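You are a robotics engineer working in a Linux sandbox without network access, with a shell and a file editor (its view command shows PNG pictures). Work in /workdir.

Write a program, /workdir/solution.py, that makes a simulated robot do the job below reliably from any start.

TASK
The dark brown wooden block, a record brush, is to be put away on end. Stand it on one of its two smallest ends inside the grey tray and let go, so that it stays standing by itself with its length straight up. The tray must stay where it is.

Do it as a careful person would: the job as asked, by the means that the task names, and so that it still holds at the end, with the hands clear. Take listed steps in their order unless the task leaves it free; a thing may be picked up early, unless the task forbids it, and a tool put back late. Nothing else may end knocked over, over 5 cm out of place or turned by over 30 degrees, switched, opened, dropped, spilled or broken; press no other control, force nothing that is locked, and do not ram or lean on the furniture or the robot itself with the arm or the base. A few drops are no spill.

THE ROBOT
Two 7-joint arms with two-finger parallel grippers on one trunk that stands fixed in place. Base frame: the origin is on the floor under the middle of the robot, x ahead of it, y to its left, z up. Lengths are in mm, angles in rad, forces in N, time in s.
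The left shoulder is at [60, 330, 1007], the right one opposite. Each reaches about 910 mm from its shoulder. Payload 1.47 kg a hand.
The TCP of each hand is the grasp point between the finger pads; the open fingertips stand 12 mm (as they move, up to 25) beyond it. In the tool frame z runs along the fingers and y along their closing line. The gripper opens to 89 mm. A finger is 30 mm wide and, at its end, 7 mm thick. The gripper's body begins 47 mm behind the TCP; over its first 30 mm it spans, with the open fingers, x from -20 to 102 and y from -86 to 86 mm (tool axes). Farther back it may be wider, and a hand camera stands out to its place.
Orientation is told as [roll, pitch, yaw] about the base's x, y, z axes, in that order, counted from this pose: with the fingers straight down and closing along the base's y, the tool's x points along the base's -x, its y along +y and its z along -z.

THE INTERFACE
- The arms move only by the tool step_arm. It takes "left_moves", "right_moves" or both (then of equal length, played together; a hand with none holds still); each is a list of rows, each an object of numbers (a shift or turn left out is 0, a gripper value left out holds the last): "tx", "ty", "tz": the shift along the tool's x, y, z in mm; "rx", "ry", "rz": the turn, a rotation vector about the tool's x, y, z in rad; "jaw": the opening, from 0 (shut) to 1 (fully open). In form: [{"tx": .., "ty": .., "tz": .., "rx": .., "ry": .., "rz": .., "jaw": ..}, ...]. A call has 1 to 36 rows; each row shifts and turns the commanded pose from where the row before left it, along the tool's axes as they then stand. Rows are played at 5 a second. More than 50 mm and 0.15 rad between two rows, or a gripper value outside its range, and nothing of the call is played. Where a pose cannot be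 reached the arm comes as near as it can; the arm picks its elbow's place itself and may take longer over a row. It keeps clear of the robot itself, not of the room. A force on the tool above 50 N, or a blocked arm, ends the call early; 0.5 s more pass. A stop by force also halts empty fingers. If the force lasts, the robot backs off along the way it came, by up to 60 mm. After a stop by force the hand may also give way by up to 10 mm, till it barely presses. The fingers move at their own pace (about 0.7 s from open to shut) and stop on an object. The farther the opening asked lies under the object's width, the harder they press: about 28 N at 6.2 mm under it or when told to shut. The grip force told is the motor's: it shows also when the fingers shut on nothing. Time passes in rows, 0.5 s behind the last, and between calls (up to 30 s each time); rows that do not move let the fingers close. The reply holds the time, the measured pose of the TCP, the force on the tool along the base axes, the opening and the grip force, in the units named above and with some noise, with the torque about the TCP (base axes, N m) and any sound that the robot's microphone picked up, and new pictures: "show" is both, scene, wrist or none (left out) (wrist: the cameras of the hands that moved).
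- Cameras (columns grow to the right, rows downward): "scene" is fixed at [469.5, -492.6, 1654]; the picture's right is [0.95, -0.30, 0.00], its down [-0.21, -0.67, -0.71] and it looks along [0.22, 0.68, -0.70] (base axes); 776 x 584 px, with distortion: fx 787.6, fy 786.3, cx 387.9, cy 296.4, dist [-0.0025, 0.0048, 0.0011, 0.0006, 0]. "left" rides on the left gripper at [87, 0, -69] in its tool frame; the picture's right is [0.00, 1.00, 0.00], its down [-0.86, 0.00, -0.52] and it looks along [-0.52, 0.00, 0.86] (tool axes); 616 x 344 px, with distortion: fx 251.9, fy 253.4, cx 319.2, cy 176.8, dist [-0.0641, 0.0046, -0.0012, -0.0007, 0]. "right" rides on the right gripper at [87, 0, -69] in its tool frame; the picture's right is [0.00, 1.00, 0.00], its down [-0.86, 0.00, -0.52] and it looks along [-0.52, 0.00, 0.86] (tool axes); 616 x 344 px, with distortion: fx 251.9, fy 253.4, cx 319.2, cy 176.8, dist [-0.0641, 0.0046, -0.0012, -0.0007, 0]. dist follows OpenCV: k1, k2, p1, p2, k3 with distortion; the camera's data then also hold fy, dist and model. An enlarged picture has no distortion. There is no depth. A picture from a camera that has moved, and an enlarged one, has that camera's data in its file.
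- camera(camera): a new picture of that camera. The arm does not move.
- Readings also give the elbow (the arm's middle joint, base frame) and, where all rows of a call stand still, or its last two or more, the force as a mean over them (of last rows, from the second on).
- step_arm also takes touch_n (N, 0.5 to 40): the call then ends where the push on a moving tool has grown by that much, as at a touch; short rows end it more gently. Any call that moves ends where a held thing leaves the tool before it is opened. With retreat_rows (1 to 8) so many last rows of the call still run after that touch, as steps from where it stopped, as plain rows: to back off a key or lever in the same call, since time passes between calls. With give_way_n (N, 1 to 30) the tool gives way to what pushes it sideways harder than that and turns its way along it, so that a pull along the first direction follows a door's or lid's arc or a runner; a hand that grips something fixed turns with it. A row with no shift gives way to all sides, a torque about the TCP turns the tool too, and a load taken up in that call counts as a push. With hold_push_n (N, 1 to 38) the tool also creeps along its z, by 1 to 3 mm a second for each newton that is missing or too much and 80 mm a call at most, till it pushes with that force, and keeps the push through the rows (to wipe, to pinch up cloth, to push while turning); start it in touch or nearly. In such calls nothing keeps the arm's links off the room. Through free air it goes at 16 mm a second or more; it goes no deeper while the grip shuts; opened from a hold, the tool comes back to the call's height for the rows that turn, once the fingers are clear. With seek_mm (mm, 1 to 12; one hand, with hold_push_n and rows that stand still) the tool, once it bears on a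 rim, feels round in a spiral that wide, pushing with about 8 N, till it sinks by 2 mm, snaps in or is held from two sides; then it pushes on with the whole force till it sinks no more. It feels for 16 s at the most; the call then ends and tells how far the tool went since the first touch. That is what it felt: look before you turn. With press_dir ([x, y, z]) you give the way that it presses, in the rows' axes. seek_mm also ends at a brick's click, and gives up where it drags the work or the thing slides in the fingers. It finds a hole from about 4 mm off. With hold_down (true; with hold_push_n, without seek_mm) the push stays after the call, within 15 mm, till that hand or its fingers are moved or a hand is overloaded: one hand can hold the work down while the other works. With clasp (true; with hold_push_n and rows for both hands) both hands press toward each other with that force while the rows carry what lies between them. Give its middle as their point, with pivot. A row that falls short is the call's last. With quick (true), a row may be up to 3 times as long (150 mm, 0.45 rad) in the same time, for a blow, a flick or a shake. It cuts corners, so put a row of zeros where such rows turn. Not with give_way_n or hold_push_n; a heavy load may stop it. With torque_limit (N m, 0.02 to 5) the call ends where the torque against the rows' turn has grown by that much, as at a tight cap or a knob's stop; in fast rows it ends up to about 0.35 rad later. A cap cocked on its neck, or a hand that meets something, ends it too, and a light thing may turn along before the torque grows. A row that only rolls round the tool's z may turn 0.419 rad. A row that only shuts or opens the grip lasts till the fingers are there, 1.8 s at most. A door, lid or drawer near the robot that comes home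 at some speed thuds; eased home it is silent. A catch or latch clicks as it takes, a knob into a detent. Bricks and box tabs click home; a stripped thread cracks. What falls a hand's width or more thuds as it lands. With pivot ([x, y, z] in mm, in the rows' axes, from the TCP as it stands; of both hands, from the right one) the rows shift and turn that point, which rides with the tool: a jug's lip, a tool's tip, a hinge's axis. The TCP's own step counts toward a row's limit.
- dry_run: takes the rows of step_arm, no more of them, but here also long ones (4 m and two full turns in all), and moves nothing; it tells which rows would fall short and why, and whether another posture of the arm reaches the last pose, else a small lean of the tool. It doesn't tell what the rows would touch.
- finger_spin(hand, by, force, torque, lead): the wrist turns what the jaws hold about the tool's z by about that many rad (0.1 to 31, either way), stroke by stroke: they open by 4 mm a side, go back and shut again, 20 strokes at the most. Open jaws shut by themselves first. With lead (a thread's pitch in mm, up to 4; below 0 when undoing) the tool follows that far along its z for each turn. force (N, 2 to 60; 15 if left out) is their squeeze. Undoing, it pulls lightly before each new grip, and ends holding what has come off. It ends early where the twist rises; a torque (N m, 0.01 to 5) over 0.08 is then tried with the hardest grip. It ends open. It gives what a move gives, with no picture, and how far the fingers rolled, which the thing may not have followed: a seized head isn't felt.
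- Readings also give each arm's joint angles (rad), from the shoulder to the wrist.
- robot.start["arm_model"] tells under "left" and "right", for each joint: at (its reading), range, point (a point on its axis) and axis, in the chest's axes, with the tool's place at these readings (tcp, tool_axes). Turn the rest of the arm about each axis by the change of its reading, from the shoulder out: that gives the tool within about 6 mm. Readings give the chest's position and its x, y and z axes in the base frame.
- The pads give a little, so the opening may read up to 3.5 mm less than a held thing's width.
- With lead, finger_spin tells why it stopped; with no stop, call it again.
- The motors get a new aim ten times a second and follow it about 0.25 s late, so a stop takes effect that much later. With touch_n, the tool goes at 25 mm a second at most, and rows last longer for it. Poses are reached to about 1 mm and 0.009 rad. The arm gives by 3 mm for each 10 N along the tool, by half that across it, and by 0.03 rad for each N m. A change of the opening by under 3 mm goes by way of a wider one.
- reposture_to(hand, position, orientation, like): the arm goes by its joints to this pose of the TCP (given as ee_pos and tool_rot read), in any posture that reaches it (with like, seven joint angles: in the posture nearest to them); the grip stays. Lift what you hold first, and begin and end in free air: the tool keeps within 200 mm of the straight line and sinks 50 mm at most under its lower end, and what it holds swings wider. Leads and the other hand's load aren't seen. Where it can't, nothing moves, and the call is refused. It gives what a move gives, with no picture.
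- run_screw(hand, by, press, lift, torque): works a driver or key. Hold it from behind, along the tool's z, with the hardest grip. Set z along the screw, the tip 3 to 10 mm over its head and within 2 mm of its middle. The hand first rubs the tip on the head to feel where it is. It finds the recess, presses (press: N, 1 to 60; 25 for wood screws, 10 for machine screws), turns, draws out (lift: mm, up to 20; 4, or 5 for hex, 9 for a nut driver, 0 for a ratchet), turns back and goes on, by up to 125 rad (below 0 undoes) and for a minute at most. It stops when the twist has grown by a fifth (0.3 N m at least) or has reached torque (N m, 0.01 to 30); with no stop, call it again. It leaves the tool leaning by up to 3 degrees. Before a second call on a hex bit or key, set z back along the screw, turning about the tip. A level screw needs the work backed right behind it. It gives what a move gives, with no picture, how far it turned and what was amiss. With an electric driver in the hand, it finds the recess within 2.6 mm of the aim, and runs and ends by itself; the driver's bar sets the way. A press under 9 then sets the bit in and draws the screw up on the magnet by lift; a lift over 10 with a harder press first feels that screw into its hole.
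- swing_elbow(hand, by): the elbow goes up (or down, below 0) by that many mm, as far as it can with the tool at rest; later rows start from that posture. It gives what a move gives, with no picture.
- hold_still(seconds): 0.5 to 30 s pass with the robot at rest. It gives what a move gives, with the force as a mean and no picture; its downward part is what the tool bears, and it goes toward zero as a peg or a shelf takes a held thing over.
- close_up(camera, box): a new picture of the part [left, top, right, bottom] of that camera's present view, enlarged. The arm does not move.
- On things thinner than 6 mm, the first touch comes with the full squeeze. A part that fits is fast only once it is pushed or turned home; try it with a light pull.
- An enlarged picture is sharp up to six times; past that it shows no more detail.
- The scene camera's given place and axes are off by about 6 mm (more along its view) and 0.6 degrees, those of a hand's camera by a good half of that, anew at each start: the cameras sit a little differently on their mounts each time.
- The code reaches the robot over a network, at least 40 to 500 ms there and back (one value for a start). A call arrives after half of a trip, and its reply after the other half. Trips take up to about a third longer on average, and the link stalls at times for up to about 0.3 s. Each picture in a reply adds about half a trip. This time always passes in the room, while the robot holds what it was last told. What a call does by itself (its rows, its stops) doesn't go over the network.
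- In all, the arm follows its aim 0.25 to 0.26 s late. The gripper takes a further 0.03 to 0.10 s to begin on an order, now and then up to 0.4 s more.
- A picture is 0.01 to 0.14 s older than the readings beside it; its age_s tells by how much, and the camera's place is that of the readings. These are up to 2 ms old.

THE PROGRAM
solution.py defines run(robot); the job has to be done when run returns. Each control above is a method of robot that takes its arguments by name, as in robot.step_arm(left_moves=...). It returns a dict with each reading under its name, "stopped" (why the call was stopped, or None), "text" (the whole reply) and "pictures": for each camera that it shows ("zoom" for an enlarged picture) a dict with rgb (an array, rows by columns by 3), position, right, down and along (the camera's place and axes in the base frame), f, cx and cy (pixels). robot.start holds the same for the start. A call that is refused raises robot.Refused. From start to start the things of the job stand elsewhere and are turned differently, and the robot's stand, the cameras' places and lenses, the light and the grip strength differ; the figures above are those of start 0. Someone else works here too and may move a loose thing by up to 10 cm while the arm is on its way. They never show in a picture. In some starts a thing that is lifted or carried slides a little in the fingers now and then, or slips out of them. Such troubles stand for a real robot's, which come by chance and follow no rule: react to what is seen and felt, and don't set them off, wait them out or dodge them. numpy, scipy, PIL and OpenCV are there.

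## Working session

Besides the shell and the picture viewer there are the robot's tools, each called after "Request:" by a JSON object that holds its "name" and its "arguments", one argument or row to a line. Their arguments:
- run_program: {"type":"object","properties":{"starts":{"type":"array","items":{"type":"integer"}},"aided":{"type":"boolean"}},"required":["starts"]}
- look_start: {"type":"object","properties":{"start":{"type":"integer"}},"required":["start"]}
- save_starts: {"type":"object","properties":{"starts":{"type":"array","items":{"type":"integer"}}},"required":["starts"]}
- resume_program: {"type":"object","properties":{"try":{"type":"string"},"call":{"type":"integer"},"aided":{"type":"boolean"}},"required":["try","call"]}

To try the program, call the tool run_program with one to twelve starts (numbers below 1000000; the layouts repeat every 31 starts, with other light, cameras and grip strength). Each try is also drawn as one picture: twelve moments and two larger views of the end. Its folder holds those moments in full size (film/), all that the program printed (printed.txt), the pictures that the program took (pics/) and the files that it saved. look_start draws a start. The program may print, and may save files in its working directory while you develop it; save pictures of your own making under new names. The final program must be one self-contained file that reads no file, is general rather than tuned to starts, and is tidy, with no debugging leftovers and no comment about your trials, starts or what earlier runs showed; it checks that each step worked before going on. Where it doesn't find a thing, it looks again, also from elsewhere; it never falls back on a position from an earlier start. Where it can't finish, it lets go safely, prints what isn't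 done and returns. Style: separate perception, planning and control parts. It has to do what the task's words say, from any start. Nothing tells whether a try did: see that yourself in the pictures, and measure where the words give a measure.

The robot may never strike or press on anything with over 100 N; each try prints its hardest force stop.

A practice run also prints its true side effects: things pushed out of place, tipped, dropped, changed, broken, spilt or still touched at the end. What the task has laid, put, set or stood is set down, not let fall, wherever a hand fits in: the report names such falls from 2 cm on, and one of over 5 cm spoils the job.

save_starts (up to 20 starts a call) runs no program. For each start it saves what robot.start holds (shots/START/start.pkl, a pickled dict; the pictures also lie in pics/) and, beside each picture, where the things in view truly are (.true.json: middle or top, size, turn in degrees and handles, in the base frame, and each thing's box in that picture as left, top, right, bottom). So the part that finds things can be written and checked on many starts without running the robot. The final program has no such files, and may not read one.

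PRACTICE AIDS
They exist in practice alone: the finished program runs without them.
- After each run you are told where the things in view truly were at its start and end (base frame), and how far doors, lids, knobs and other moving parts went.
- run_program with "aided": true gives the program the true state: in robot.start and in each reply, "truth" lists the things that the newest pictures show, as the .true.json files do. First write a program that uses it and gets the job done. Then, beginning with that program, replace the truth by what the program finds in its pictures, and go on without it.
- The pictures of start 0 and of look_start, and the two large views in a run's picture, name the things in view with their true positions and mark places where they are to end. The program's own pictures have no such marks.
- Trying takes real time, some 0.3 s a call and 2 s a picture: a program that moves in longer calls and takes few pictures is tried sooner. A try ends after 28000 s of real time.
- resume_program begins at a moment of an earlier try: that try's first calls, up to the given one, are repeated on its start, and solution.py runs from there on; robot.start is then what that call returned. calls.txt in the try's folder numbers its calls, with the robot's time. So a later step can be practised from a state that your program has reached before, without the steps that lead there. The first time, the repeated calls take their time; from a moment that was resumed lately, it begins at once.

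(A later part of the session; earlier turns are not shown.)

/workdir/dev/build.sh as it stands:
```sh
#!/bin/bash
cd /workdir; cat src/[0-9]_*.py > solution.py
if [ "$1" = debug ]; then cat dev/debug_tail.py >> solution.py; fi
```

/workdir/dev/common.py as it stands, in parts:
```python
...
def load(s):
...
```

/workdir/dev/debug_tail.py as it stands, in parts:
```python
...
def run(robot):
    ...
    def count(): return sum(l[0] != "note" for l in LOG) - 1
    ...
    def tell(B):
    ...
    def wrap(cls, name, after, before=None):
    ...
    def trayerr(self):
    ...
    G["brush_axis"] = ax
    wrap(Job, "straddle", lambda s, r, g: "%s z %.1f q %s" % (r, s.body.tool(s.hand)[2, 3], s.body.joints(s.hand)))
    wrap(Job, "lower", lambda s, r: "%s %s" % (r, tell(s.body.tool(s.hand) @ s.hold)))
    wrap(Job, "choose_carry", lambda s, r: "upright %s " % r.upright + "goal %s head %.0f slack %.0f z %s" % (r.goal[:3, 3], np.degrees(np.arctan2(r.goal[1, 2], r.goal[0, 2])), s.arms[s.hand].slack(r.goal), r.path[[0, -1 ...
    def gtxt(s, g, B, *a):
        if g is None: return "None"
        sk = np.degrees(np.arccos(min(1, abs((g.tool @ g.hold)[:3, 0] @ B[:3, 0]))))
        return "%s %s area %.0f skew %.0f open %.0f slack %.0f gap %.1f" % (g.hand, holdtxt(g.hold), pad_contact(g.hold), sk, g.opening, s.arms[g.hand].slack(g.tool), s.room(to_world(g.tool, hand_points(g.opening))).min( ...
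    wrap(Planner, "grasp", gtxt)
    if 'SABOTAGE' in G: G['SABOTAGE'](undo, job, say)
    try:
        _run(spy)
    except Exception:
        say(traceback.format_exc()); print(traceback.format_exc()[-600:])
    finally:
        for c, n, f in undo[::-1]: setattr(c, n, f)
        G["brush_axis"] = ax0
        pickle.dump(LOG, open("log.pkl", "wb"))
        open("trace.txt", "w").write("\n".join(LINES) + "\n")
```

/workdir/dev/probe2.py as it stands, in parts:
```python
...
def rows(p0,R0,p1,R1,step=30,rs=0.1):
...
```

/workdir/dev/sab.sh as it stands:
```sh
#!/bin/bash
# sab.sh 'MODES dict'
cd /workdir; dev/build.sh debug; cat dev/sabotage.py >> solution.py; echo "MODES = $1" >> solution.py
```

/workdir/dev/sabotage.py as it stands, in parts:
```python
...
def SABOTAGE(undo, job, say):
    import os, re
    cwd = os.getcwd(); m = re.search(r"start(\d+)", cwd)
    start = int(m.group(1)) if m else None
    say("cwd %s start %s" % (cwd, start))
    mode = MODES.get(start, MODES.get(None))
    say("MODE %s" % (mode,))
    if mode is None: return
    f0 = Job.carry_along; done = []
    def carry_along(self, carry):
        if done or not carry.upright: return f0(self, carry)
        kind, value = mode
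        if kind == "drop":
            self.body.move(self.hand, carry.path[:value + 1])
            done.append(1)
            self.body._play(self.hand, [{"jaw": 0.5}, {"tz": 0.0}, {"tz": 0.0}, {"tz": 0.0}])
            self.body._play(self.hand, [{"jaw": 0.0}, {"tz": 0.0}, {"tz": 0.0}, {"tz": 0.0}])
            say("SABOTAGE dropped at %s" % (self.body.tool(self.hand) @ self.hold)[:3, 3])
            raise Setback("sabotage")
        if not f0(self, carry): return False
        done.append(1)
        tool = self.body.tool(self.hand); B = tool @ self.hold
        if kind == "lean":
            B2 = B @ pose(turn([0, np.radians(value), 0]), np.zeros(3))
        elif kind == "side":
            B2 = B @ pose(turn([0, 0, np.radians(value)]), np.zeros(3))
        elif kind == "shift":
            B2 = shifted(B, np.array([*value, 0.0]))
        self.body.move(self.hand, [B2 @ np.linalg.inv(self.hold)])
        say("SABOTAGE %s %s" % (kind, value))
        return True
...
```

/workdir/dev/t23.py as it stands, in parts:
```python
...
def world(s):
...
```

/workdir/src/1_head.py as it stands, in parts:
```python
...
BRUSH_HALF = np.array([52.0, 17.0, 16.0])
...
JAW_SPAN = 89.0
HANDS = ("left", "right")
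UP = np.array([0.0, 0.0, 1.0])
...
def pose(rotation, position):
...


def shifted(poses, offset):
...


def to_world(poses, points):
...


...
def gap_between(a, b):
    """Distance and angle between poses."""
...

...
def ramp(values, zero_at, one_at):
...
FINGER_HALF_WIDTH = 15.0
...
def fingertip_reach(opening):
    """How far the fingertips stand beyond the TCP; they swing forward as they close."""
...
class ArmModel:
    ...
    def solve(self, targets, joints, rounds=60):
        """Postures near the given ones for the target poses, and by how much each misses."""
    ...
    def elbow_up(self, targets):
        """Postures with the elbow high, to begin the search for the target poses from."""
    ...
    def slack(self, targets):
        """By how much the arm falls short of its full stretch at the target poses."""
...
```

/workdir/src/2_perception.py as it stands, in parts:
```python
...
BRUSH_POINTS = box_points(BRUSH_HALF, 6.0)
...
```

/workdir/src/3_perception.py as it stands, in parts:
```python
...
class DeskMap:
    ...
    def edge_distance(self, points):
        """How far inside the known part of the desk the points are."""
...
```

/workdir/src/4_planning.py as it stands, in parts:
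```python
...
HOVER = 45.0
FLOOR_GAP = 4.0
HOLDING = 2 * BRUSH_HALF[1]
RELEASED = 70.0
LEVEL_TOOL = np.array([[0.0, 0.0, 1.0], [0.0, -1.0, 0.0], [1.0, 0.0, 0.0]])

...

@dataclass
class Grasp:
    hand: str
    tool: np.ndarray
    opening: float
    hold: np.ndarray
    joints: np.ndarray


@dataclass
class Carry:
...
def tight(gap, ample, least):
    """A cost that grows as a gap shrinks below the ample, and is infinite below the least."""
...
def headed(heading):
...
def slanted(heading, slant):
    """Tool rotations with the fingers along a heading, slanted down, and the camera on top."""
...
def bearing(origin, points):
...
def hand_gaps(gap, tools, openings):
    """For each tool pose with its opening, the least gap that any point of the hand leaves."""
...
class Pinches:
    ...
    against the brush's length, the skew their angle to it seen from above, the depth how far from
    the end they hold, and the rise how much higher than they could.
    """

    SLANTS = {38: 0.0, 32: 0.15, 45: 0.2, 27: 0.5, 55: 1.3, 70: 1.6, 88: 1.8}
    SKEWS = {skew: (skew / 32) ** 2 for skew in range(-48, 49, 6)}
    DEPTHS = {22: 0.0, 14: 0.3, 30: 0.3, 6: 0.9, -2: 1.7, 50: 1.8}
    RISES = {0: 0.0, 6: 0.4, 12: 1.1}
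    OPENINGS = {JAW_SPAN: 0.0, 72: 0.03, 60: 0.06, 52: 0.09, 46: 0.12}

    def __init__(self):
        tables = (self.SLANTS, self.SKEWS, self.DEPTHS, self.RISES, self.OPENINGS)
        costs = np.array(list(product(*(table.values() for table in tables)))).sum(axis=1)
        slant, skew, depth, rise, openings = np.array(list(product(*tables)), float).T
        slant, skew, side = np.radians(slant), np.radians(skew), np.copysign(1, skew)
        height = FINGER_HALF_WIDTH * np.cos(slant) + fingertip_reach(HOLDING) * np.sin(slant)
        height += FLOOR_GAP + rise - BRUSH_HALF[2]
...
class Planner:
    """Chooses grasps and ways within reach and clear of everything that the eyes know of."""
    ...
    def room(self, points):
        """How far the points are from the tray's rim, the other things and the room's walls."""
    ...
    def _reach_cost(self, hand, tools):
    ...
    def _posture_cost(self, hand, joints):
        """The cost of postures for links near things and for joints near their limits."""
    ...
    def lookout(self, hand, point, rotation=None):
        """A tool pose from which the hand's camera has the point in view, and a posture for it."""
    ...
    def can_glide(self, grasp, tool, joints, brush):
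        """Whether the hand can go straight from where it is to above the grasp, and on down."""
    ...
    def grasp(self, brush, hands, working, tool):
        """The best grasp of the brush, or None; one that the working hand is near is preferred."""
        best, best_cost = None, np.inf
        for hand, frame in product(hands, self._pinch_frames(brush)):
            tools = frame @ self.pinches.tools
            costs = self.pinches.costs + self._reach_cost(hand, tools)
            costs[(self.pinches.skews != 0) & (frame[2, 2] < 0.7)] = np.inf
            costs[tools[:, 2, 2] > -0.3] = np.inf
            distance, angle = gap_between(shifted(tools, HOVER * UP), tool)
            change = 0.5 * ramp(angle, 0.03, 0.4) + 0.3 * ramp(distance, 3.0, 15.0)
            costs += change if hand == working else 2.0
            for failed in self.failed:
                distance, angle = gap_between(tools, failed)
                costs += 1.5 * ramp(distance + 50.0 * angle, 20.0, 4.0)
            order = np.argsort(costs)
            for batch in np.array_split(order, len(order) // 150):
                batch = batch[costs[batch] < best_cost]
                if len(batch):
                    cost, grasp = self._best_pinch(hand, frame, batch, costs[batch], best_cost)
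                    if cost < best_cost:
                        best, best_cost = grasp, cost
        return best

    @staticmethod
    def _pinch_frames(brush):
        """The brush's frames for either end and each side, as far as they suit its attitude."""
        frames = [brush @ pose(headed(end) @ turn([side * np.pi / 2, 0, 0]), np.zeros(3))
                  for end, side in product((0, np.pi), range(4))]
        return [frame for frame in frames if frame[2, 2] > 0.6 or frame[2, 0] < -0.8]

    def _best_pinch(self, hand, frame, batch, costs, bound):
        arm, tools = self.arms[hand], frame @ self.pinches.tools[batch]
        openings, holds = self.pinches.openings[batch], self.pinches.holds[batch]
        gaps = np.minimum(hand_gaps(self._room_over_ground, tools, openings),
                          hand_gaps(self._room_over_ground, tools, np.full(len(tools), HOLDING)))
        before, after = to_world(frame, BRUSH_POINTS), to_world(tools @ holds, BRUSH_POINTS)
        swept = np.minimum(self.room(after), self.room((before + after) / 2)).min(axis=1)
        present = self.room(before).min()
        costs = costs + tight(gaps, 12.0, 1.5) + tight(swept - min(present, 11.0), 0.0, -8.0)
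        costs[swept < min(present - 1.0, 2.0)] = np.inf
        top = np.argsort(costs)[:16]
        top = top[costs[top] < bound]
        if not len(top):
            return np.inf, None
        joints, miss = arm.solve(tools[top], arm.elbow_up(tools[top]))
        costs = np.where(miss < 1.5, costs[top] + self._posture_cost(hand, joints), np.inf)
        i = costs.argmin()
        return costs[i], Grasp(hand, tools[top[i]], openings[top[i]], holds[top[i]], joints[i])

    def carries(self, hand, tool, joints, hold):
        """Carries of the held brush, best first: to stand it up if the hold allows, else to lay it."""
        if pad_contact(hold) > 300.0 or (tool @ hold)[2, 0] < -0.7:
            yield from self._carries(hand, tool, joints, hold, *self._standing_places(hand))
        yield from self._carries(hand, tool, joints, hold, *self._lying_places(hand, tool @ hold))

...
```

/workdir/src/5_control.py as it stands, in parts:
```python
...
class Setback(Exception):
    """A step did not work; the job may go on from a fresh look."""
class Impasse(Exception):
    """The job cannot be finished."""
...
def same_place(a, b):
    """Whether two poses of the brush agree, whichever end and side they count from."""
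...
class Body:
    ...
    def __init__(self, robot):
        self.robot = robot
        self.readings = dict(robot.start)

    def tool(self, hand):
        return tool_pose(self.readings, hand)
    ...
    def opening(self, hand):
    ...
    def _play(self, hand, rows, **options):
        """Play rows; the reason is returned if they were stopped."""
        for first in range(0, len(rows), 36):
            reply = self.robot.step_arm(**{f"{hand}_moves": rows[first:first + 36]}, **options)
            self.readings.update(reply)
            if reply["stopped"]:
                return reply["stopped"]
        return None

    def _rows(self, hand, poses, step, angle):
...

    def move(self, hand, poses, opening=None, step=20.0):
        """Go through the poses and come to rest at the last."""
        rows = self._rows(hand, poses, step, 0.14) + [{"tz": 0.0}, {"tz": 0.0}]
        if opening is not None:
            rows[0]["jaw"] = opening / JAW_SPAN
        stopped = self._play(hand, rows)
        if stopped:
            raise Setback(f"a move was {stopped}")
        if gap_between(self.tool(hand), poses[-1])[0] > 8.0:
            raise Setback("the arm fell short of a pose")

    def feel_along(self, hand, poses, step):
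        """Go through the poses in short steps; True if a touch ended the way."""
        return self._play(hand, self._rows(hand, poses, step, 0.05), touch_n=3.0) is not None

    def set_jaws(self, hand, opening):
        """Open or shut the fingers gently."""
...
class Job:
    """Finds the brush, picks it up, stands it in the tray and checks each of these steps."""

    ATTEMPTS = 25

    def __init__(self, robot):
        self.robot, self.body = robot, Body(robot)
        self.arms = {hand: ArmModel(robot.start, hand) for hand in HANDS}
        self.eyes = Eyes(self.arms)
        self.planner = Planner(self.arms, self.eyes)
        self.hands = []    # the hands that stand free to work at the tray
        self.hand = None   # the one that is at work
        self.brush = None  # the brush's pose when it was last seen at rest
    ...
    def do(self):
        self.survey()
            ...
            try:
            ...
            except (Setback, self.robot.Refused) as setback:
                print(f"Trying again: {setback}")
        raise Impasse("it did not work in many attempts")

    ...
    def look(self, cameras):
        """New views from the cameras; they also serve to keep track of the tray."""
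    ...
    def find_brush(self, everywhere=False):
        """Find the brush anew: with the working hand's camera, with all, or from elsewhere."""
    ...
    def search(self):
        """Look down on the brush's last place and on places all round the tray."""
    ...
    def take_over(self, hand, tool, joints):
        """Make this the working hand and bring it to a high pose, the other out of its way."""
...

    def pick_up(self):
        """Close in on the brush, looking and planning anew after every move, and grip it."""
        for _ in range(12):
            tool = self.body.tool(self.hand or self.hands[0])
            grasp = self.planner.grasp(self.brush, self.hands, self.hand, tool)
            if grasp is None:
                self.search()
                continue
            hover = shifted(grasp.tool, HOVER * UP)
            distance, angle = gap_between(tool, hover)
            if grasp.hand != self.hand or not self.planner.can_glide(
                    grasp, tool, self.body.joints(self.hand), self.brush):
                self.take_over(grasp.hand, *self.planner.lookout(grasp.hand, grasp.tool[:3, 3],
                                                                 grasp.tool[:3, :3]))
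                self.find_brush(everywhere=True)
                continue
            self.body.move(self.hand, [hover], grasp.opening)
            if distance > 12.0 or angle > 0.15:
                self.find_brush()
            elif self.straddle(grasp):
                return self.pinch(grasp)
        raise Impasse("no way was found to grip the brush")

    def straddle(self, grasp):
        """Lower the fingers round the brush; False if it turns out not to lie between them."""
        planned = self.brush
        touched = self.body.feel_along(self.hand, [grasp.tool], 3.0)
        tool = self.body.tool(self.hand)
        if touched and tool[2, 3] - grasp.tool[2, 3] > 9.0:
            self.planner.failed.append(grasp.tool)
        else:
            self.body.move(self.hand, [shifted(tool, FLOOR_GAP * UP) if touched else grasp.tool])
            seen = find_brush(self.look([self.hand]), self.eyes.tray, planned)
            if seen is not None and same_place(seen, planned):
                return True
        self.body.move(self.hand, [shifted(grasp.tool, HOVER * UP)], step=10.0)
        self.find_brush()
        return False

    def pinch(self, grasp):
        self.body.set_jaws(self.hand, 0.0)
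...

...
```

```bash
cd /workdir && python3 - <<'EOF'
def rep(old,new):
    global s
    assert s.count(old)==1,(s.count(old),old); s=s.replace(old,new)
p='src/4_planning.py'; s=open(p).read()
rep('''@dataclass
class Grasp:
    hand: str
    tool: np.ndarray
    opening: float
    hold: np.ndarray
    joints: np.ndarray
''','''@dataclass
class Grasp:
    """Where a hand meets the brush: to pinch it with a hold, or to press on it and draw it along."""
    hand: str
    tool: np.ndarray
    opening: float
    joints: np.ndarray
    hold: np.ndarray = None
    draw: np.ndarray = None
''')
rep('''Grasp(hand, tools[top[i]], openings[top[i]], holds[top[i]], joints[i])''','''Grasp(hand, tools[top[i]], openings[top[i]], joints[i], holds[top[i]])''')
rep('''            distance, angle = gap_between(shifted(tools, HOVER * UP), tool)
            change = 0.5 * ramp(angle, 0.03, 0.4) + 0.3 * ramp(distance, 3.0, 15.0)
            costs += change if hand == working else 2.0
            for failed in self.failed:
                distance, angle = gap_between(tools, failed)
                costs += 1.5 * ramp(distance + 50.0 * angle, 20.0, 4.0)
''','''            costs += self._history_cost(tools, tool if hand == working else None)
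''')
rep('''    @staticmethod
    def _pinch_frames''','''    def _history_cost(self, tools, present):
        """The cost of tool poses for a change of hand or place, and for having failed before."""
        costs, failures = 2.0, np.zeros(len(tools))
        if present is not None:
            distance, angle = gap_between(shifted(tools, HOVER * UP), present)
            costs = 0.5 * ramp(angle, 0.03, 0.4) + 0.3 * ramp(distance, 3.0, 15.0)
        for failed in self.failed:
            distance, angle = gap_between(tools, failed)
            failures += ramp(distance + 50.0 * angle, 24.0, 6.0)
        return np.where(failures < 1.5, costs + 1.5 * failures, np.inf)

    @staticmethod
    def _pinch_frames''')
rep('''    def carries(self''','''    def drag(self, brush, hands, working, tool):
        """A way to draw the lying brush to a better place under shut fingertips, or None."""
        top = brush[:3, 3] + UP * (np.abs(brush[2, 1:3]) @ BRUSH_HALF[1:])
        along, slant, aside = np.array(list(product((0, -22, 22, -42, 42), (0.35, 0.55, 0.8, 1.1),
                                                    (0.0, -0.4, 0.4)))).T
        spots = top + np.outer(along, brush[:3, 0])
        tip = np.array([-FINGER_HALF_WIDTH, 0.0, fingertip_reach(0.0)])
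        options = []
        for hand in hands:
            arm, draw = self.arms[hand], self._draw(hand, brush)
            rotations = slanted(bearing(arm.shoulder, spots) + aside, slant)
            tools = pose(rotations, spots - rotations @ tip)
            if draw is None or abs(brush[2, 0]) > 0.6:
                continue
            joints, miss = arm.solve(tools, arm.elbow_up(tools))
            costs = (np.abs(along) / 40 + np.abs(aside) + np.abs(slant - 0.8)
                     + self._posture_cost(hand, joints) + np.where(miss < 1.5, 0.0, np.inf)
                     + self._history_cost(tools, tool if hand == working else None))
            for place in (tools, shifted(tools, draw)):
                gaps = hand_gaps(self._room_over_ground, place, np.zeros(len(tools)))
                costs += self._reach_cost(hand, place) + tight(gaps, 8.0, 1.5)
            i = costs.argmin()
            options.append((costs[i], Grasp(hand, tools[i], NARROW, joints[i], draw=draw)))
        cost, best = min(options, key=lambda option: option[0], default=(np.inf, None))
        return best if np.isfinite(cost) else None

    def _draw(self, hand, brush):
        """The shift that brings the brush into easier reach and away from things, or None."""
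        lengths, headings = np.array(list(product((18, 40, 70), np.radians(range(0, 360, 20))))).T
        draws = lengths[:, None] * headed(headings)[:, :, 0]
        ends = shifted(brush, draws)
        points, present = to_world(ends, BRUSH_POINTS), to_world(brush, BRUSH_POINTS)
        swept = np.min([self.room(present + share * (points - present)).min(axis=1)
                        for share in np.linspace(0.2, 1.0, 9)], axis=0)
        stretch = np.linalg.norm(ends[:, :3, 3] - self.arms[hand].shoulder, axis=1)
        costs = (np.maximum(stretch - 800.0, 0) / 25 + lengths / 100
                 + tight(self.room(points).min(axis=1), 25.0, 3.0)
                 + tight(self.eyes.desk.edge_distance(points).min(axis=1), 50.0, 0.0))
        costs[swept < min(self.room(present).min(), 3.0)] = np.inf
        return draws[costs.argmin()] if np.isfinite(costs.min()) else None

    def carries(self''')
rep('''RELEASED = 70.0
''','''NARROW = 46.0
RELEASED = 70.0
''')
rep('52: 0.09, 46: 0.12}','52: 0.09, NARROW: 0.12}')
open(p,'w').write(s)

p='src/5_control.py'; s=open(p).read()
rep('''        self.readings = dict(robot.start)
''','''        self.readings = dict(robot.start)
        self.knocks = 0
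''')
rep('''        if stopped:
            raise Setback(f"a move was {stopped}")
''','''        if stopped:
            self.knocks += "left the tool" not in stopped
            raise Setback(f"a move was {stopped}")
''')
rep('''    def feel_along(self, hand, poses, step):
        """Go through the poses in short steps; True if a touch ended the way."""
        return self._play(hand, self._rows(hand, poses, step, 0.05), touch_n=3.0) is not None
''','''    def feel_along(self, hand, poses, step, force=3.0):
        """Go through the poses in short steps; True if a touch ended the way."""
        return self._play(hand, self._rows(hand, poses, step, 0.05), touch_n=force) is not None
''')
rep('''        if reply["stopped"]:
            raise Setback(f"a change''','''        if reply["stopped"]:
            self.knocks += 1
            raise Setback(f"a change''')
rep('''                print(f"Trying again: {setback}")
''','''                if self.body.knocks >= self.KNOCKS:
                    raise Impasse("something unseen is in the arm's way") from setback
                print(f"Trying again: {setback}")
''')
rep('''    ATTEMPTS = 25
''','''    ATTEMPTS = 25
    KNOCKS = 3
''')
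a=s.index('    def pick_up(self)'); b=s.index('    def pinch(self')
s=s[:a]+'''    def pick_up(self):
        """Close in on the brush, looking and planning anew after every move, and grip it."""
        for _ in range(12):
            grasp = self.choose_grasp()
            if not self.hover_over(grasp):
                continue
            if grasp.draw is not None:
                self.drag(grasp)
            elif self.straddle(grasp):
                return self.pinch(grasp)
        raise Setback("the hand did not get round the brush")

    def choose_grasp(self):
        """The best pinch, else a way to draw the brush nearer, else the same after another look."""
        for _ in range(3):
            scene = self.brush, self.hands, self.hand, self.body.tool(self.hand or self.hands[0])
            grasp = self.planner.grasp(*scene) or self.planner.drag(*scene)
            if grasp is not None:
                return grasp
            self.search()
        raise Impasse("it lies where no hand can get at it")

    def hover_over(self, grasp):
        """Go towards the place over a grasp; True if the last look was taken from about there."""
        tool, hover = self.body.tool(grasp.hand), shifted(grasp.tool, HOVER * UP)
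        if grasp.hand != self.hand or not self.planner.can_glide(
                grasp, tool, self.body.joints(self.hand), self.brush):
            self.take_over(grasp.hand, *self.planner.lookout(grasp.hand, grasp.tool[:3, 3],
                                                             grasp.tool[:3, :3]))
            self.find_brush(everywhere=True)
            return False
        if abs(self.body.opening(self.hand) - grasp.opening) > 2.0:
            self.body.set_jaws(self.hand, grasp.opening)
        if self.body.feel_along(self.hand, [hover], 5.0, force=5.0):
            self.planner.failed.append(grasp.tool)
            self.body.move(self.hand, [tool], step=10.0)
            self.find_brush(everywhere=True)
            return False
        self.body.move(self.hand, [hover])
        distance, angle = gap_between(tool, hover)
        if distance > 12.0 or angle > 0.15:
            self.find_brush()
            return False
        return True

    def drag(self, grasp):
        """Press the shut fingertips lightly on the brush and draw it along."""
        before = self.brush
        self.body.set_jaws(self.hand, 0.0)
        touched = self.body.feel_along(self.hand, [shifted(grasp.tool, -9.0 * UP)], 2.0, force=4.0)
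        tool = self.body.tool(self.hand)
        if touched and tool[2, 3] - grasp.tool[2, 3] < 9.0:
            self.body.feel_along(self.hand, [shifted(tool, grasp.draw - 0.7 * UP)], 4.0, force=12.0)
            self.brush = shifted(before, self.body.tool(self.hand)[:3, 3] - tool[:3, 3])
        self.body.move(self.hand, [shifted(self.body.tool(self.hand), HOVER * UP)], step=10.0)
        self.body.set_jaws(self.hand, grasp.opening)
        self.find_brush()
        if same_place(self.brush, before):
            self.planner.failed.append(grasp.tool)

    def straddle(self, grasp):
        """Lower the fingers round the brush; False if it turns out not to lie between them."""
        touched = self.body.feel_along(self.hand, [grasp.tool], 3.0)
        tool = self.body.tool(self.hand)
        if not touched or tool[2, 3] - grasp.tool[2, 3] < 9.0:
            self.body.move(self.hand, [shifted(tool, FLOOR_GAP * UP) if touched else grasp.tool])
            seen = find_brush(self.look([self.hand]), self.eyes.tray, self.brush)
            if seen is None or same_place(seen, self.brush):
                return True
        self.planner.failed.append(grasp.tool)
        self.body.move(self.hand, [shifted(grasp.tool, HOVER * UP)], step=10.0)
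        self.find_brush()
        return False

'''+s[b:]
rep('''    def move(self, hand, poses, opening=None, step=20.0):''','''    def move(self, hand, poses, step=20.0):''')
rep('''        rows = self._rows(hand, poses, step, 0.14) + [{"tz": 0.0}, {"tz": 0.0}]
        if opening is not None:
            rows[0]["jaw"] = opening / JAW_SPAN
        stopped = self._play(hand, rows)
''','''        stopped = self._play(hand, self._rows(hand, poses, step, 0.14) + [{"tz": 0.0}] * 2)
''')
open(p,'w').write(s)

p='dev/debug_tail.py'; s=open(p).read()
rep('''    wrap(Planner, "grasp", gtxt)
''','''    wrap(Planner, "grasp", gtxt)
    wrap(Planner, "drag", lambda s, g, *a: "None" if g is None else "%s tool %s slant %.0f draw %s slack %.0f" % (g.hand, g.tool[:3, 3], -np.degrees(np.arcsin(g.tool[2, 2])), g.draw, s.arms[g.hand].slack(g.tool)))
    wrap(Job, "drag", lambda s, r, g: tell(s.brush) + trayerr(s))
''')
open(p,'w').write(s)
EOF
dev/build.sh; cd dev; cat > t24.py <<'EOF'
import sys,time,pickle;sys.path.insert(0,'/workdir')
from t23 import *
P=None;last=None
for kind in ('move','drop','tray'):
  for s,B,ok in pickle.load(open(f'/tmp/mc_{kind}.pkl','rb')):
    if ok: continue
    if s!=last: d,eyes,D,B0=world(s);last=s
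    if P is None: P=Planner(eyes.arms,eyes)
    P.arms,P.eyes=eyes.arms,eyes;txt='';t0=time.time()
    for k in range(4):
        g=P.drag(B,HANDS,None,None)
        if g is None: txt+=' NODRAG';break
        txt+=' | %s sl %.0f draw %s slack %.0f'%(g.hand,-np.degrees(np.arcsin(g.tool[2,2])),g.draw[:2],P.arms[g.hand].slack(g.tool));B=shifted(B,g.draw)
        if P.grasp(B,HANDS,None,np.eye(4)) is not None: txt+=' OK';break
    print(kind,s,txt,'%.1f'%(time.time()-t0))
EOF
python3 t24.py
```

```text
Traceback (most recent call last):
  File "/workdir/dev/t24.py", line 2, in <module>
    from t23 import *
  File "/workdir/dev/t23.py", line 6, in <module>
    kind=sys.argv[1];N=int(sys.argv[2]);rng=np.random.default_rng(1);P=None;res=[]
         ~~~~~~~~^^^
IndexError: list index out of range
```

```bash
cd /workdir/dev; python3 t24.py x 1
```

```text
move 1  | left sl 32 draw [ -7. -39.] slack 48 OK 0.6
move 4  | left sl 32 draw [-66.  24.] slack 11 OK 0.5
move 4  | right sl 20 draw [-66. -24.] slack 15 OK 0.4
move 6  NODRAG 0.5
move 6  | left sl 32 draw [-66.  24.] slack 12 OK 0.7
move 10  | left sl 32 draw [-54.  45.] slack 20 OK 0.4
move 10  | left sl 32 draw [-70.   0.] slack 25 OK 0.5
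move 10  | left sl 32 draw [-70.   0.] slack 16 OK 0.5
move 10  | left sl 32 draw [-66.  24.] slack 4 OK 0.6
move 10  NODRAG 0.5
move 11  | right sl 20 draw [-66. -24.] slack 10 OK 0.5
move 11  | left sl 32 draw [-66.  24.] slack 10 OK 0.3
move 11  NODRAG 0.3
move 12  | right sl 32 draw [-70.   0.] slack 31 OK 0.5
move 12  NODRAG 0.2
move 15  | left sl 32 draw [-66.  24.] slack 5 OK 0.5
move 17  | right sl 20 draw [-70.   0.] slack 22 OK 0.5
move 18  | left sl 32 draw [-66.  24.] slack 22 OK 0.5
move 18  | left sl 32 draw [-66.  24.] slack 41 OK 0.6
move 18  NODRAG 0.3
move 20  NODRAG 0.3
move 20  NODRAG 0.3
move 20  | left sl 32 draw [-70.   0.] slack 7 OK 0.4
move 20  NODRAG 0.3
move 25  NODRAG 0.3
move 30  NODRAG 0.3
move 30  NODRAG 0.4
move 30  | left sl 32 draw [-54.  45.] slack 11 OK 0.6
drop 4  NODRAG 0.2
drop 20  | left sl 46 draw [ -7. -39.] slack 86 OK 2.9
drop 20  | left sl 32 draw [-66.  24.] slack 23 OK 0.4
tray 2  | left sl 46 draw [ 20. -35.] slack 213 OK 0.4
```

```bash
cd /workdir && python3 - <<'EOF'
p='dev/sabotage.py'; s=open(p).read()
s=s.replace('''    f0 = Job.carry_along; done = []
''','''    f0 = Job.carry_along; done = []
    if len(mode) > 2:   # forced drags: before, after the fault
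        want = list(mode[2:]); mode = mode[:2]; g0 = Planner.grasp; d0 = Job.drag
        def grasp(self, *a): return None if want[len(done)] > 0 else g0(self, *a)
        def drag(self, g): want[len(done)] -= 1; return d0(self, g)
        Planner.grasp = grasp; undo.append((Planner, "grasp", g0)); Job.drag = drag; undo.append((Job, "drag", d0))
''').replace("if done or not carry.upright:","if done or not carry.upright or mode[0] is None:")
open(p,'w').write(s)
EOF
dev/sab.sh '{11:(None,0,1,0), 1:("drop",14,0,1), 14:("drop",16), 15:("drop",12), 16:("drop",18), 22:("lean",25), 24:("lean",-22), 25:("side",25), 28:("drop",17), 29:("drop",13), 30:("drop",18)}'
```

```text
(no output)
```

Request:
{"name": "run_program", "arguments": {
  "starts": [11,1,14,15,16,27],
  "aided": true
}}

```text
start 11: the program ran to its end; ended at 104 s after 47 calls; force stops 0; side effects: none; picture: runs/016_start11/film.png
truly, at the start (base frame, mm): record brush middle [879.0, -1.0, 866.0], turned 92.0 degrees; recycling tray middle [686.0, 120.0, 865.0], turned 45.0 degrees; stapler arm middle [524.0, 225.0, 891.0], turned to -0.0 degrees (shut 0.0, open 9.0); tape dispenser middle [375.0, 375.0, 886.0], turned -45.0 degrees; stapler middle [523.0, 226.0, 866.0], turned -45.0 degrees; ink pad middle [262.0, 474.0, 856.0], turned -45.0 degrees; cash box right latch middle [631.0, 429.0, 907.0], turned to 0.2 degrees (shut 0.0, open 100.0)
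truly, at the end (base frame, mm): record brush middle [680.0, 120.0, 906.0], turned -154.0 degrees; recycling tray middle [686.0, 120.0, 865.0], turned 45.0 degrees; stapler arm middle [524.0, 225.0, 891.0], turned to -0.0 degrees (shut 0.0, open 9.0); stapler middle [523.0, 226.0, 866.0], turned -45.0 degrees; tape dispenser middle [375.0, 375.0, 886.0], turned -45.0 degrees; ink pad middle [262.0, 474.0, 856.0], turned -45.0 degrees; cash box right latch middle [631.0, 429.0, 907.0], turned to 0.2 degrees (shut 0.0, open 100.0); cash box left latch middle [528.0, 531.0, 907.0], turned to 0.2 degrees (shut 0.0, open 100.0); cash box lid middle [643.0, 543.0, 928.0], turned to -0.2 degrees (shut 0.0, open 100.0); postal scale tare button middle [410.0, 629.0, 869.0], slid to -0.0 (shut 0.0, open 2.0)
truly, parts that move: stapler arm turns from 0 (shut) to 9 (open) degrees: -0 at the start, -0 to -0 on the way, -0 at the end; cash box right latch turns from 0 (shut) to 100 (open) degrees: 0.2 at the start, 0.2 to 0.2 on the way, 0.2 at the end; cash box left latch turns from 0 (shut) to 100 (open) degrees: 0.2 at the start, 0.2 to 0.2 on the way, 0.2 at the end; cash box lid turns from 0 (shut) to 100 (open) degrees: -0.2 at the start, -0.2 to -0.2 on the way, -0.2 at the end; postal scale tare button slides from 0 (shut) to 2 (open) mm: -0 at the start, -0 to -0 on the way, -0 at the end
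Done: the brush stands on end in the tray.

start 1: the program ran to its end; ended at 204 s after 78 calls; force stops 0; side effects: none; picture: runs/016_start1/film.png
truly, at the start (base frame, mm): record brush middle [829.0, 42.0, 866.0], turned 53.0 degrees; recycling tray middle [757.0, 120.0, 865.0], turned 45.0 degrees; stapler arm middle [595.0, 225.0, 891.0], turned to -0.0 degrees (shut 0.0, open 9.0); tape dispenser middle [446.0, 375.0, 886.0], turned -45.0 degrees; stapler middle [594.0, 226.0, 866.0], turned -45.0 degrees; ink pad middle [332.0, 474.0, 856.0], turned -45.0 degrees
truly, at the end (base frame, mm): record brush middle [750.0, 119.0, 906.0], turned -67.0 degrees; recycling tray middle [756.0, 120.0, 865.0], turned 45.0 degrees; stapler arm middle [595.0, 225.0, 891.0], turned to -0.0 degrees (shut 0.0, open 9.0); stapler middle [594.0, 226.0, 866.0], turned -45.0 degrees; cash box right latch middle [701.0, 429.0, 907.0], turned to 0.2 degrees (shut 0.0, open 100.0); tape dispenser middle [446.0, 375.0, 886.0], turned -45.0 degrees
truly, parts that move: stapler arm turns from 0 (shut) to 9 (open) degrees: -0 at the start, -0 to -0 on the way, -0 at the end; cash box left latch turns from 0 (shut) to 100 (open) degrees: 0.2 at the start, 0.2 to 0.2 on the way, 0.2 at the end; cash box right latch turns from 0 (shut) to 100 (open) degrees: 0.2 at the start, 0.2 to 0.2 on the way, 0.2 at the end; postal scale tare button slides from 0 (shut) to 2 (open) mm: -0 at the start, -0 to -0 on the way, -0 at the end; cash box lid turns from 0 (shut) to 100 (open) degrees: -0.2 at the start, -0.2 to -0.2 on the way, -0.2 at the end
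Trying again: sabotage
Done: the brush stands on end in the tray.

start 14: the program ran to its end; ended at 121 s after 57 calls; force stops 0; side effects: none; picture: runs/016_start14/film.png
truly, at the start (base frame, mm): record brush middle [806.0, 1.0, 866.0], turned -156.0 degrees; recycling tray middle [651.0, 155.0, 865.0], turned 45.0 degrees; stapler arm middle [489.0, 261.0, 891.0], turned to -0.0 degrees (shut 0.0, open 9.0); stapler middle [488.0, 262.0, 866.0], turned -45.0 degrees; cash box right latch middle [595.0, 464.0, 907.0], turned to 0.2 degrees (shut 0.0, open 100.0); tape dispenser middle [339.0, 410.0, 886.0], turned -45.0 degrees; cash box left latch middle [493.0, 567.0, 907.0], turned to 0.2 degrees (shut 0.0, open 100.0); cash box lid middle [607.0, 579.0, 928.0], turned to -0.2 degrees (shut 0.0, open 100.0); cash box middle [595.0, 566.0, 879.0], turned -45.0 degrees; ink pad middle [226.0, 509.0, 856.0], turned -45.0 degrees; postal scale tare button middle [374.0, 664.0, 869.0], slid to -0.0 (shut 0.0, open 2.0)
truly, at the end (base frame, mm): record brush middle [651.0, 154.0, 906.0], turned 69.0 degrees; recycling tray middle [649.0, 155.0, 865.0], turned 44.0 degrees; stapler arm middle [489.0, 261.0, 891.0], turned to -0.0 degrees (shut 0.0, open 9.0); stapler middle [488.0, 262.0, 866.0], turned -45.0 degrees; tape dispenser middle [339.0, 410.0, 886.0], turned -45.0 degrees; cash box right latch middle [595.0, 464.0, 907.0], turned to 0.2 degrees (shut 0.0, open 100.0); cash box left latch middle [493.0, 567.0, 907.0], turned to 0.2 degrees (shut 0.0, open 100.0); ink pad middle [226.0, 509.0, 856.0], turned -45.0 degrees; cash box lid middle [607.0, 579.0, 928.0], turned to -0.2 degrees (shut 0.0, open 100.0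)
truly, parts that move: stapler arm turns from 0 (shut) to 9 (open) degrees: -0 at the start, -0 to -0 on the way, -0 at the end; cash box right latch turns from 0 (shut) to 100 (open) degrees: 0.2 at the start, 0.2 to 0.2 on the way, 0.2 at the end; cash box left latch turns from 0 (shut) to 100 (open) degrees: 0.2 at the start, 0.2 to 0.2 on the way, 0.2 at the end; cash box lid turns from 0 (shut) to 100 (open) degrees: -0.2 at the start, -0.2 to -0.2 on the way, -0.2 at the end; postal scale tare button slides from 0 (shut) to 2 (open) mm: -0 at the start, -0 to -0 on the way, -0 at the end
Trying again: sabotage
Done: the brush stands on end in the tray.

start 15: the program ran to its end; ended at 123 s after 69 calls; force stops 0; side effects: none; picture: runs/016_start15/film.png
truly, at the start (base frame, mm): record brush middle [927.0, 103.0, 866.0], turned -177.0 degrees; recycling tray middle [651.0, 156.0, 865.0], turned 45.0 degrees; stapler arm middle [489.0, 261.0, 891.0], turned to -0.0 degrees (shut 0.0, open 9.0); stapler middle [488.0, 262.0, 866.0], turned -45.0 degrees; tape dispenser middle [339.0, 410.0, 886.0], turned -45.0 degrees; cash box right latch middle [595.0, 464.0, 907.0], turned to 0.2 degrees (shut 0.0, open 100.0); ink pad middle [226.0, 509.0, 856.0], turned -45.0 degrees
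truly, at the end (base frame, mm): record brush middle [651.0, 157.0, 906.0], turned -76.0 degrees; recycling tray middle [651.0, 156.0, 865.0], turned 45.0 degrees; stapler arm middle [489.0, 261.0, 891.0], turned to -0.0 degrees (shut 0.0, open 9.0); stapler middle [488.0, 262.0, 866.0], turned -45.0 degrees; cash box right latch middle [595.0, 464.0, 907.0], turned to 0.2 degrees (shut 0.0, open 100.0); tape dispenser middle [339.0, 410.0, 886.0], turned -45.0 degrees
truly, parts that move: stapler arm turns from 0 (shut) to 9 (open) degrees: -0 at the start, -0 to -0 on the way, -0 at the end; cash box right latch turns from 0 (shut) to 100 (open) degrees: 0.2 at the start, 0.2 to 0.2 on the way, 0.2 at the end; cash box lid turns from 0 (shut) to 100 (open) degrees: -0.2 at the start, -0.2 to -0.2 on the way, -0.2 at the end; cash box left latch turns from 0 (shut) to 100 (open) degrees: 0.2 at the start, 0.2 to 0.2 on the way, 0.2 at the end
Trying again: sabotage
Done: the brush stands on end in the tray.

start 16: the program ran to its end; ended at 126 s after 58 calls; force stops 0; side effects: none; picture: runs/016_start16/film.png
truly, at the start (base frame, mm): record brush middle [849.0, 17.0, 866.0], turned -170.0 degrees; recycling tray middle [686.0, 120.0, 865.0], turned 45.0 degrees; stapler arm middle [524.0, 225.0, 891.0], turned to -0.0 degrees (shut 0.0, open 9.0); stapler middle [523.0, 226.0, 866.0], turned -45.0 degrees; tape dispenser middle [375.0, 375.0, 886.0], turned -45.0 degrees; ink pad middle [262.0, 474.0, 856.0], turned -45.0 degrees
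truly, at the end (base frame, mm): record brush middle [683.0, 120.0, 906.0], turned -175.0 degrees; recycling tray middle [685.0, 120.0, 865.0], turned 45.0 degrees; stapler arm middle [524.0, 225.0, 891.0], turned to -0.0 degrees (shut 0.0, open 9.0); stapler middle [523.0, 226.0, 866.0], turned -45.0 degrees; tape dispenser middle [375.0, 375.0, 886.0], turned -45.0 degrees; cash box right latch middle [631.0, 429.0, 907.0], turned to 0.2 degrees (shut 0.0, open 100.0); ink pad middle [262.0, 474.0, 856.0], turned -45.0 degrees; cash box left latch middle [528.0, 531.0, 907.0], turned to 0.2 degrees (shut 0.0, open 100.0); rubber stamp middle [187.0, 534.0, 882.0], turned -45.0 degrees; cash box lid middle [643.0, 544.0, 928.0], turned to -0.2 degrees (shut 0.0, open 100.0); postal scale tare button middle [409.0, 629.0, 869.0], slid to -0.0 (shut 0.0, open 2.0)
truly, parts that move: stapler arm turns from 0 (shut) to 9 (open) degrees: -0 at the start, -0 to -0 on the way, -0 at the end; cash box left latch turns from 0 (shut) to 100 (open) degrees: 0.2 at the start, 0.2 to 0.2 on the way, 0.2 at the end; cash box right latch turns from 0 (shut) to 100 (open) degrees: 0.2 at the start, 0.2 to 0.2 on the way, 0.2 at the end; cash box lid turns from 0 (shut) to 100 (open) degrees: -0.2 at the start, -0.2 to -0.2 on the way, -0.2 at the end; postal scale tare button slides from 0 (shut) to 2 (open) mm: -0 at the start, -0 to -0 on the way, -0 at the end
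Trying again: sabotage
Done: the brush stands on end in the tray.

start 27: the program ran to its end; ended at 69 s after 35 calls; force stops 0; side effects: none; picture: runs/016_start27/film.png
truly, at the start (base frame, mm): record brush middle [882.0, 140.0, 866.0], turned -119.0 degrees; recycling tray middle [545.0, 262.0, 865.0], turned 45.0 degrees; stapler arm middle [383.0, 367.0, 891.0], turned to -0.0 degrees (shut 0.0, open 9.0); stapler middle [382.0, 368.0, 866.0], turned -45.0 degrees; tape dispenser middle [233.0, 516.0, 886.0], turned -45.0 degrees; cash box right latch middle [489.0, 570.0, 907.0], turned to 0.2 degrees (shut 0.0, open 100.0); cash box left latch middle [387.0, 673.0, 907.0], turned to 0.2 degrees (shut 0.0, open 100.0)
truly, at the end (base frame, mm): record brush middle [541.0, 264.0, 906.0], turned -38.0 degrees; recycling tray middle [545.0, 262.0, 865.0], turned 45.0 degrees; stapler arm middle [383.0, 367.0, 891.0], turned to -0.0 degrees (shut 0.0, open 9.0); stapler middle [382.0, 368.0, 866.0], turned -45.0 degrees; cash box right latch middle [489.0, 570.0, 907.0], turned to 0.2 degrees (shut 0.0, open 100.0); tape dispenser middle [233.0, 516.0, 886.0], turned -45.0 degrees; cash box lid middle [501.0, 685.0, 928.0], turned to -0.2 degrees (shut 0.0, open 100.0); cash box left latch middle [387.0, 673.0, 907.0], turned to 0.2 degrees (shut 0.0, open 100.0); cash box middle [489.0, 672.0, 879.0], turned -45.0 degrees
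truly, parts that move: stapler arm turns from 0 (shut) to 9 (open) degrees: -0 at the start, -0 to -0 on the way, -0 at the end; cash box right latch turns from 0 (shut) to 100 (open) degrees: 0.2 at the start, 0.2 to 0.2 on the way, 0.2 at the end; cash box left latch turns from 0 (shut) to 100 (open) degrees: 0.2 at the start, 0.2 to 0.2 on the way, 0.2 at the end; cash box lid turns from 0 (shut) to 100 (open) degrees: -0.2 at the start, -0.2 to -0.2 on the way, -0.2 at the end
Done: the brush stands on end in the tray.
```

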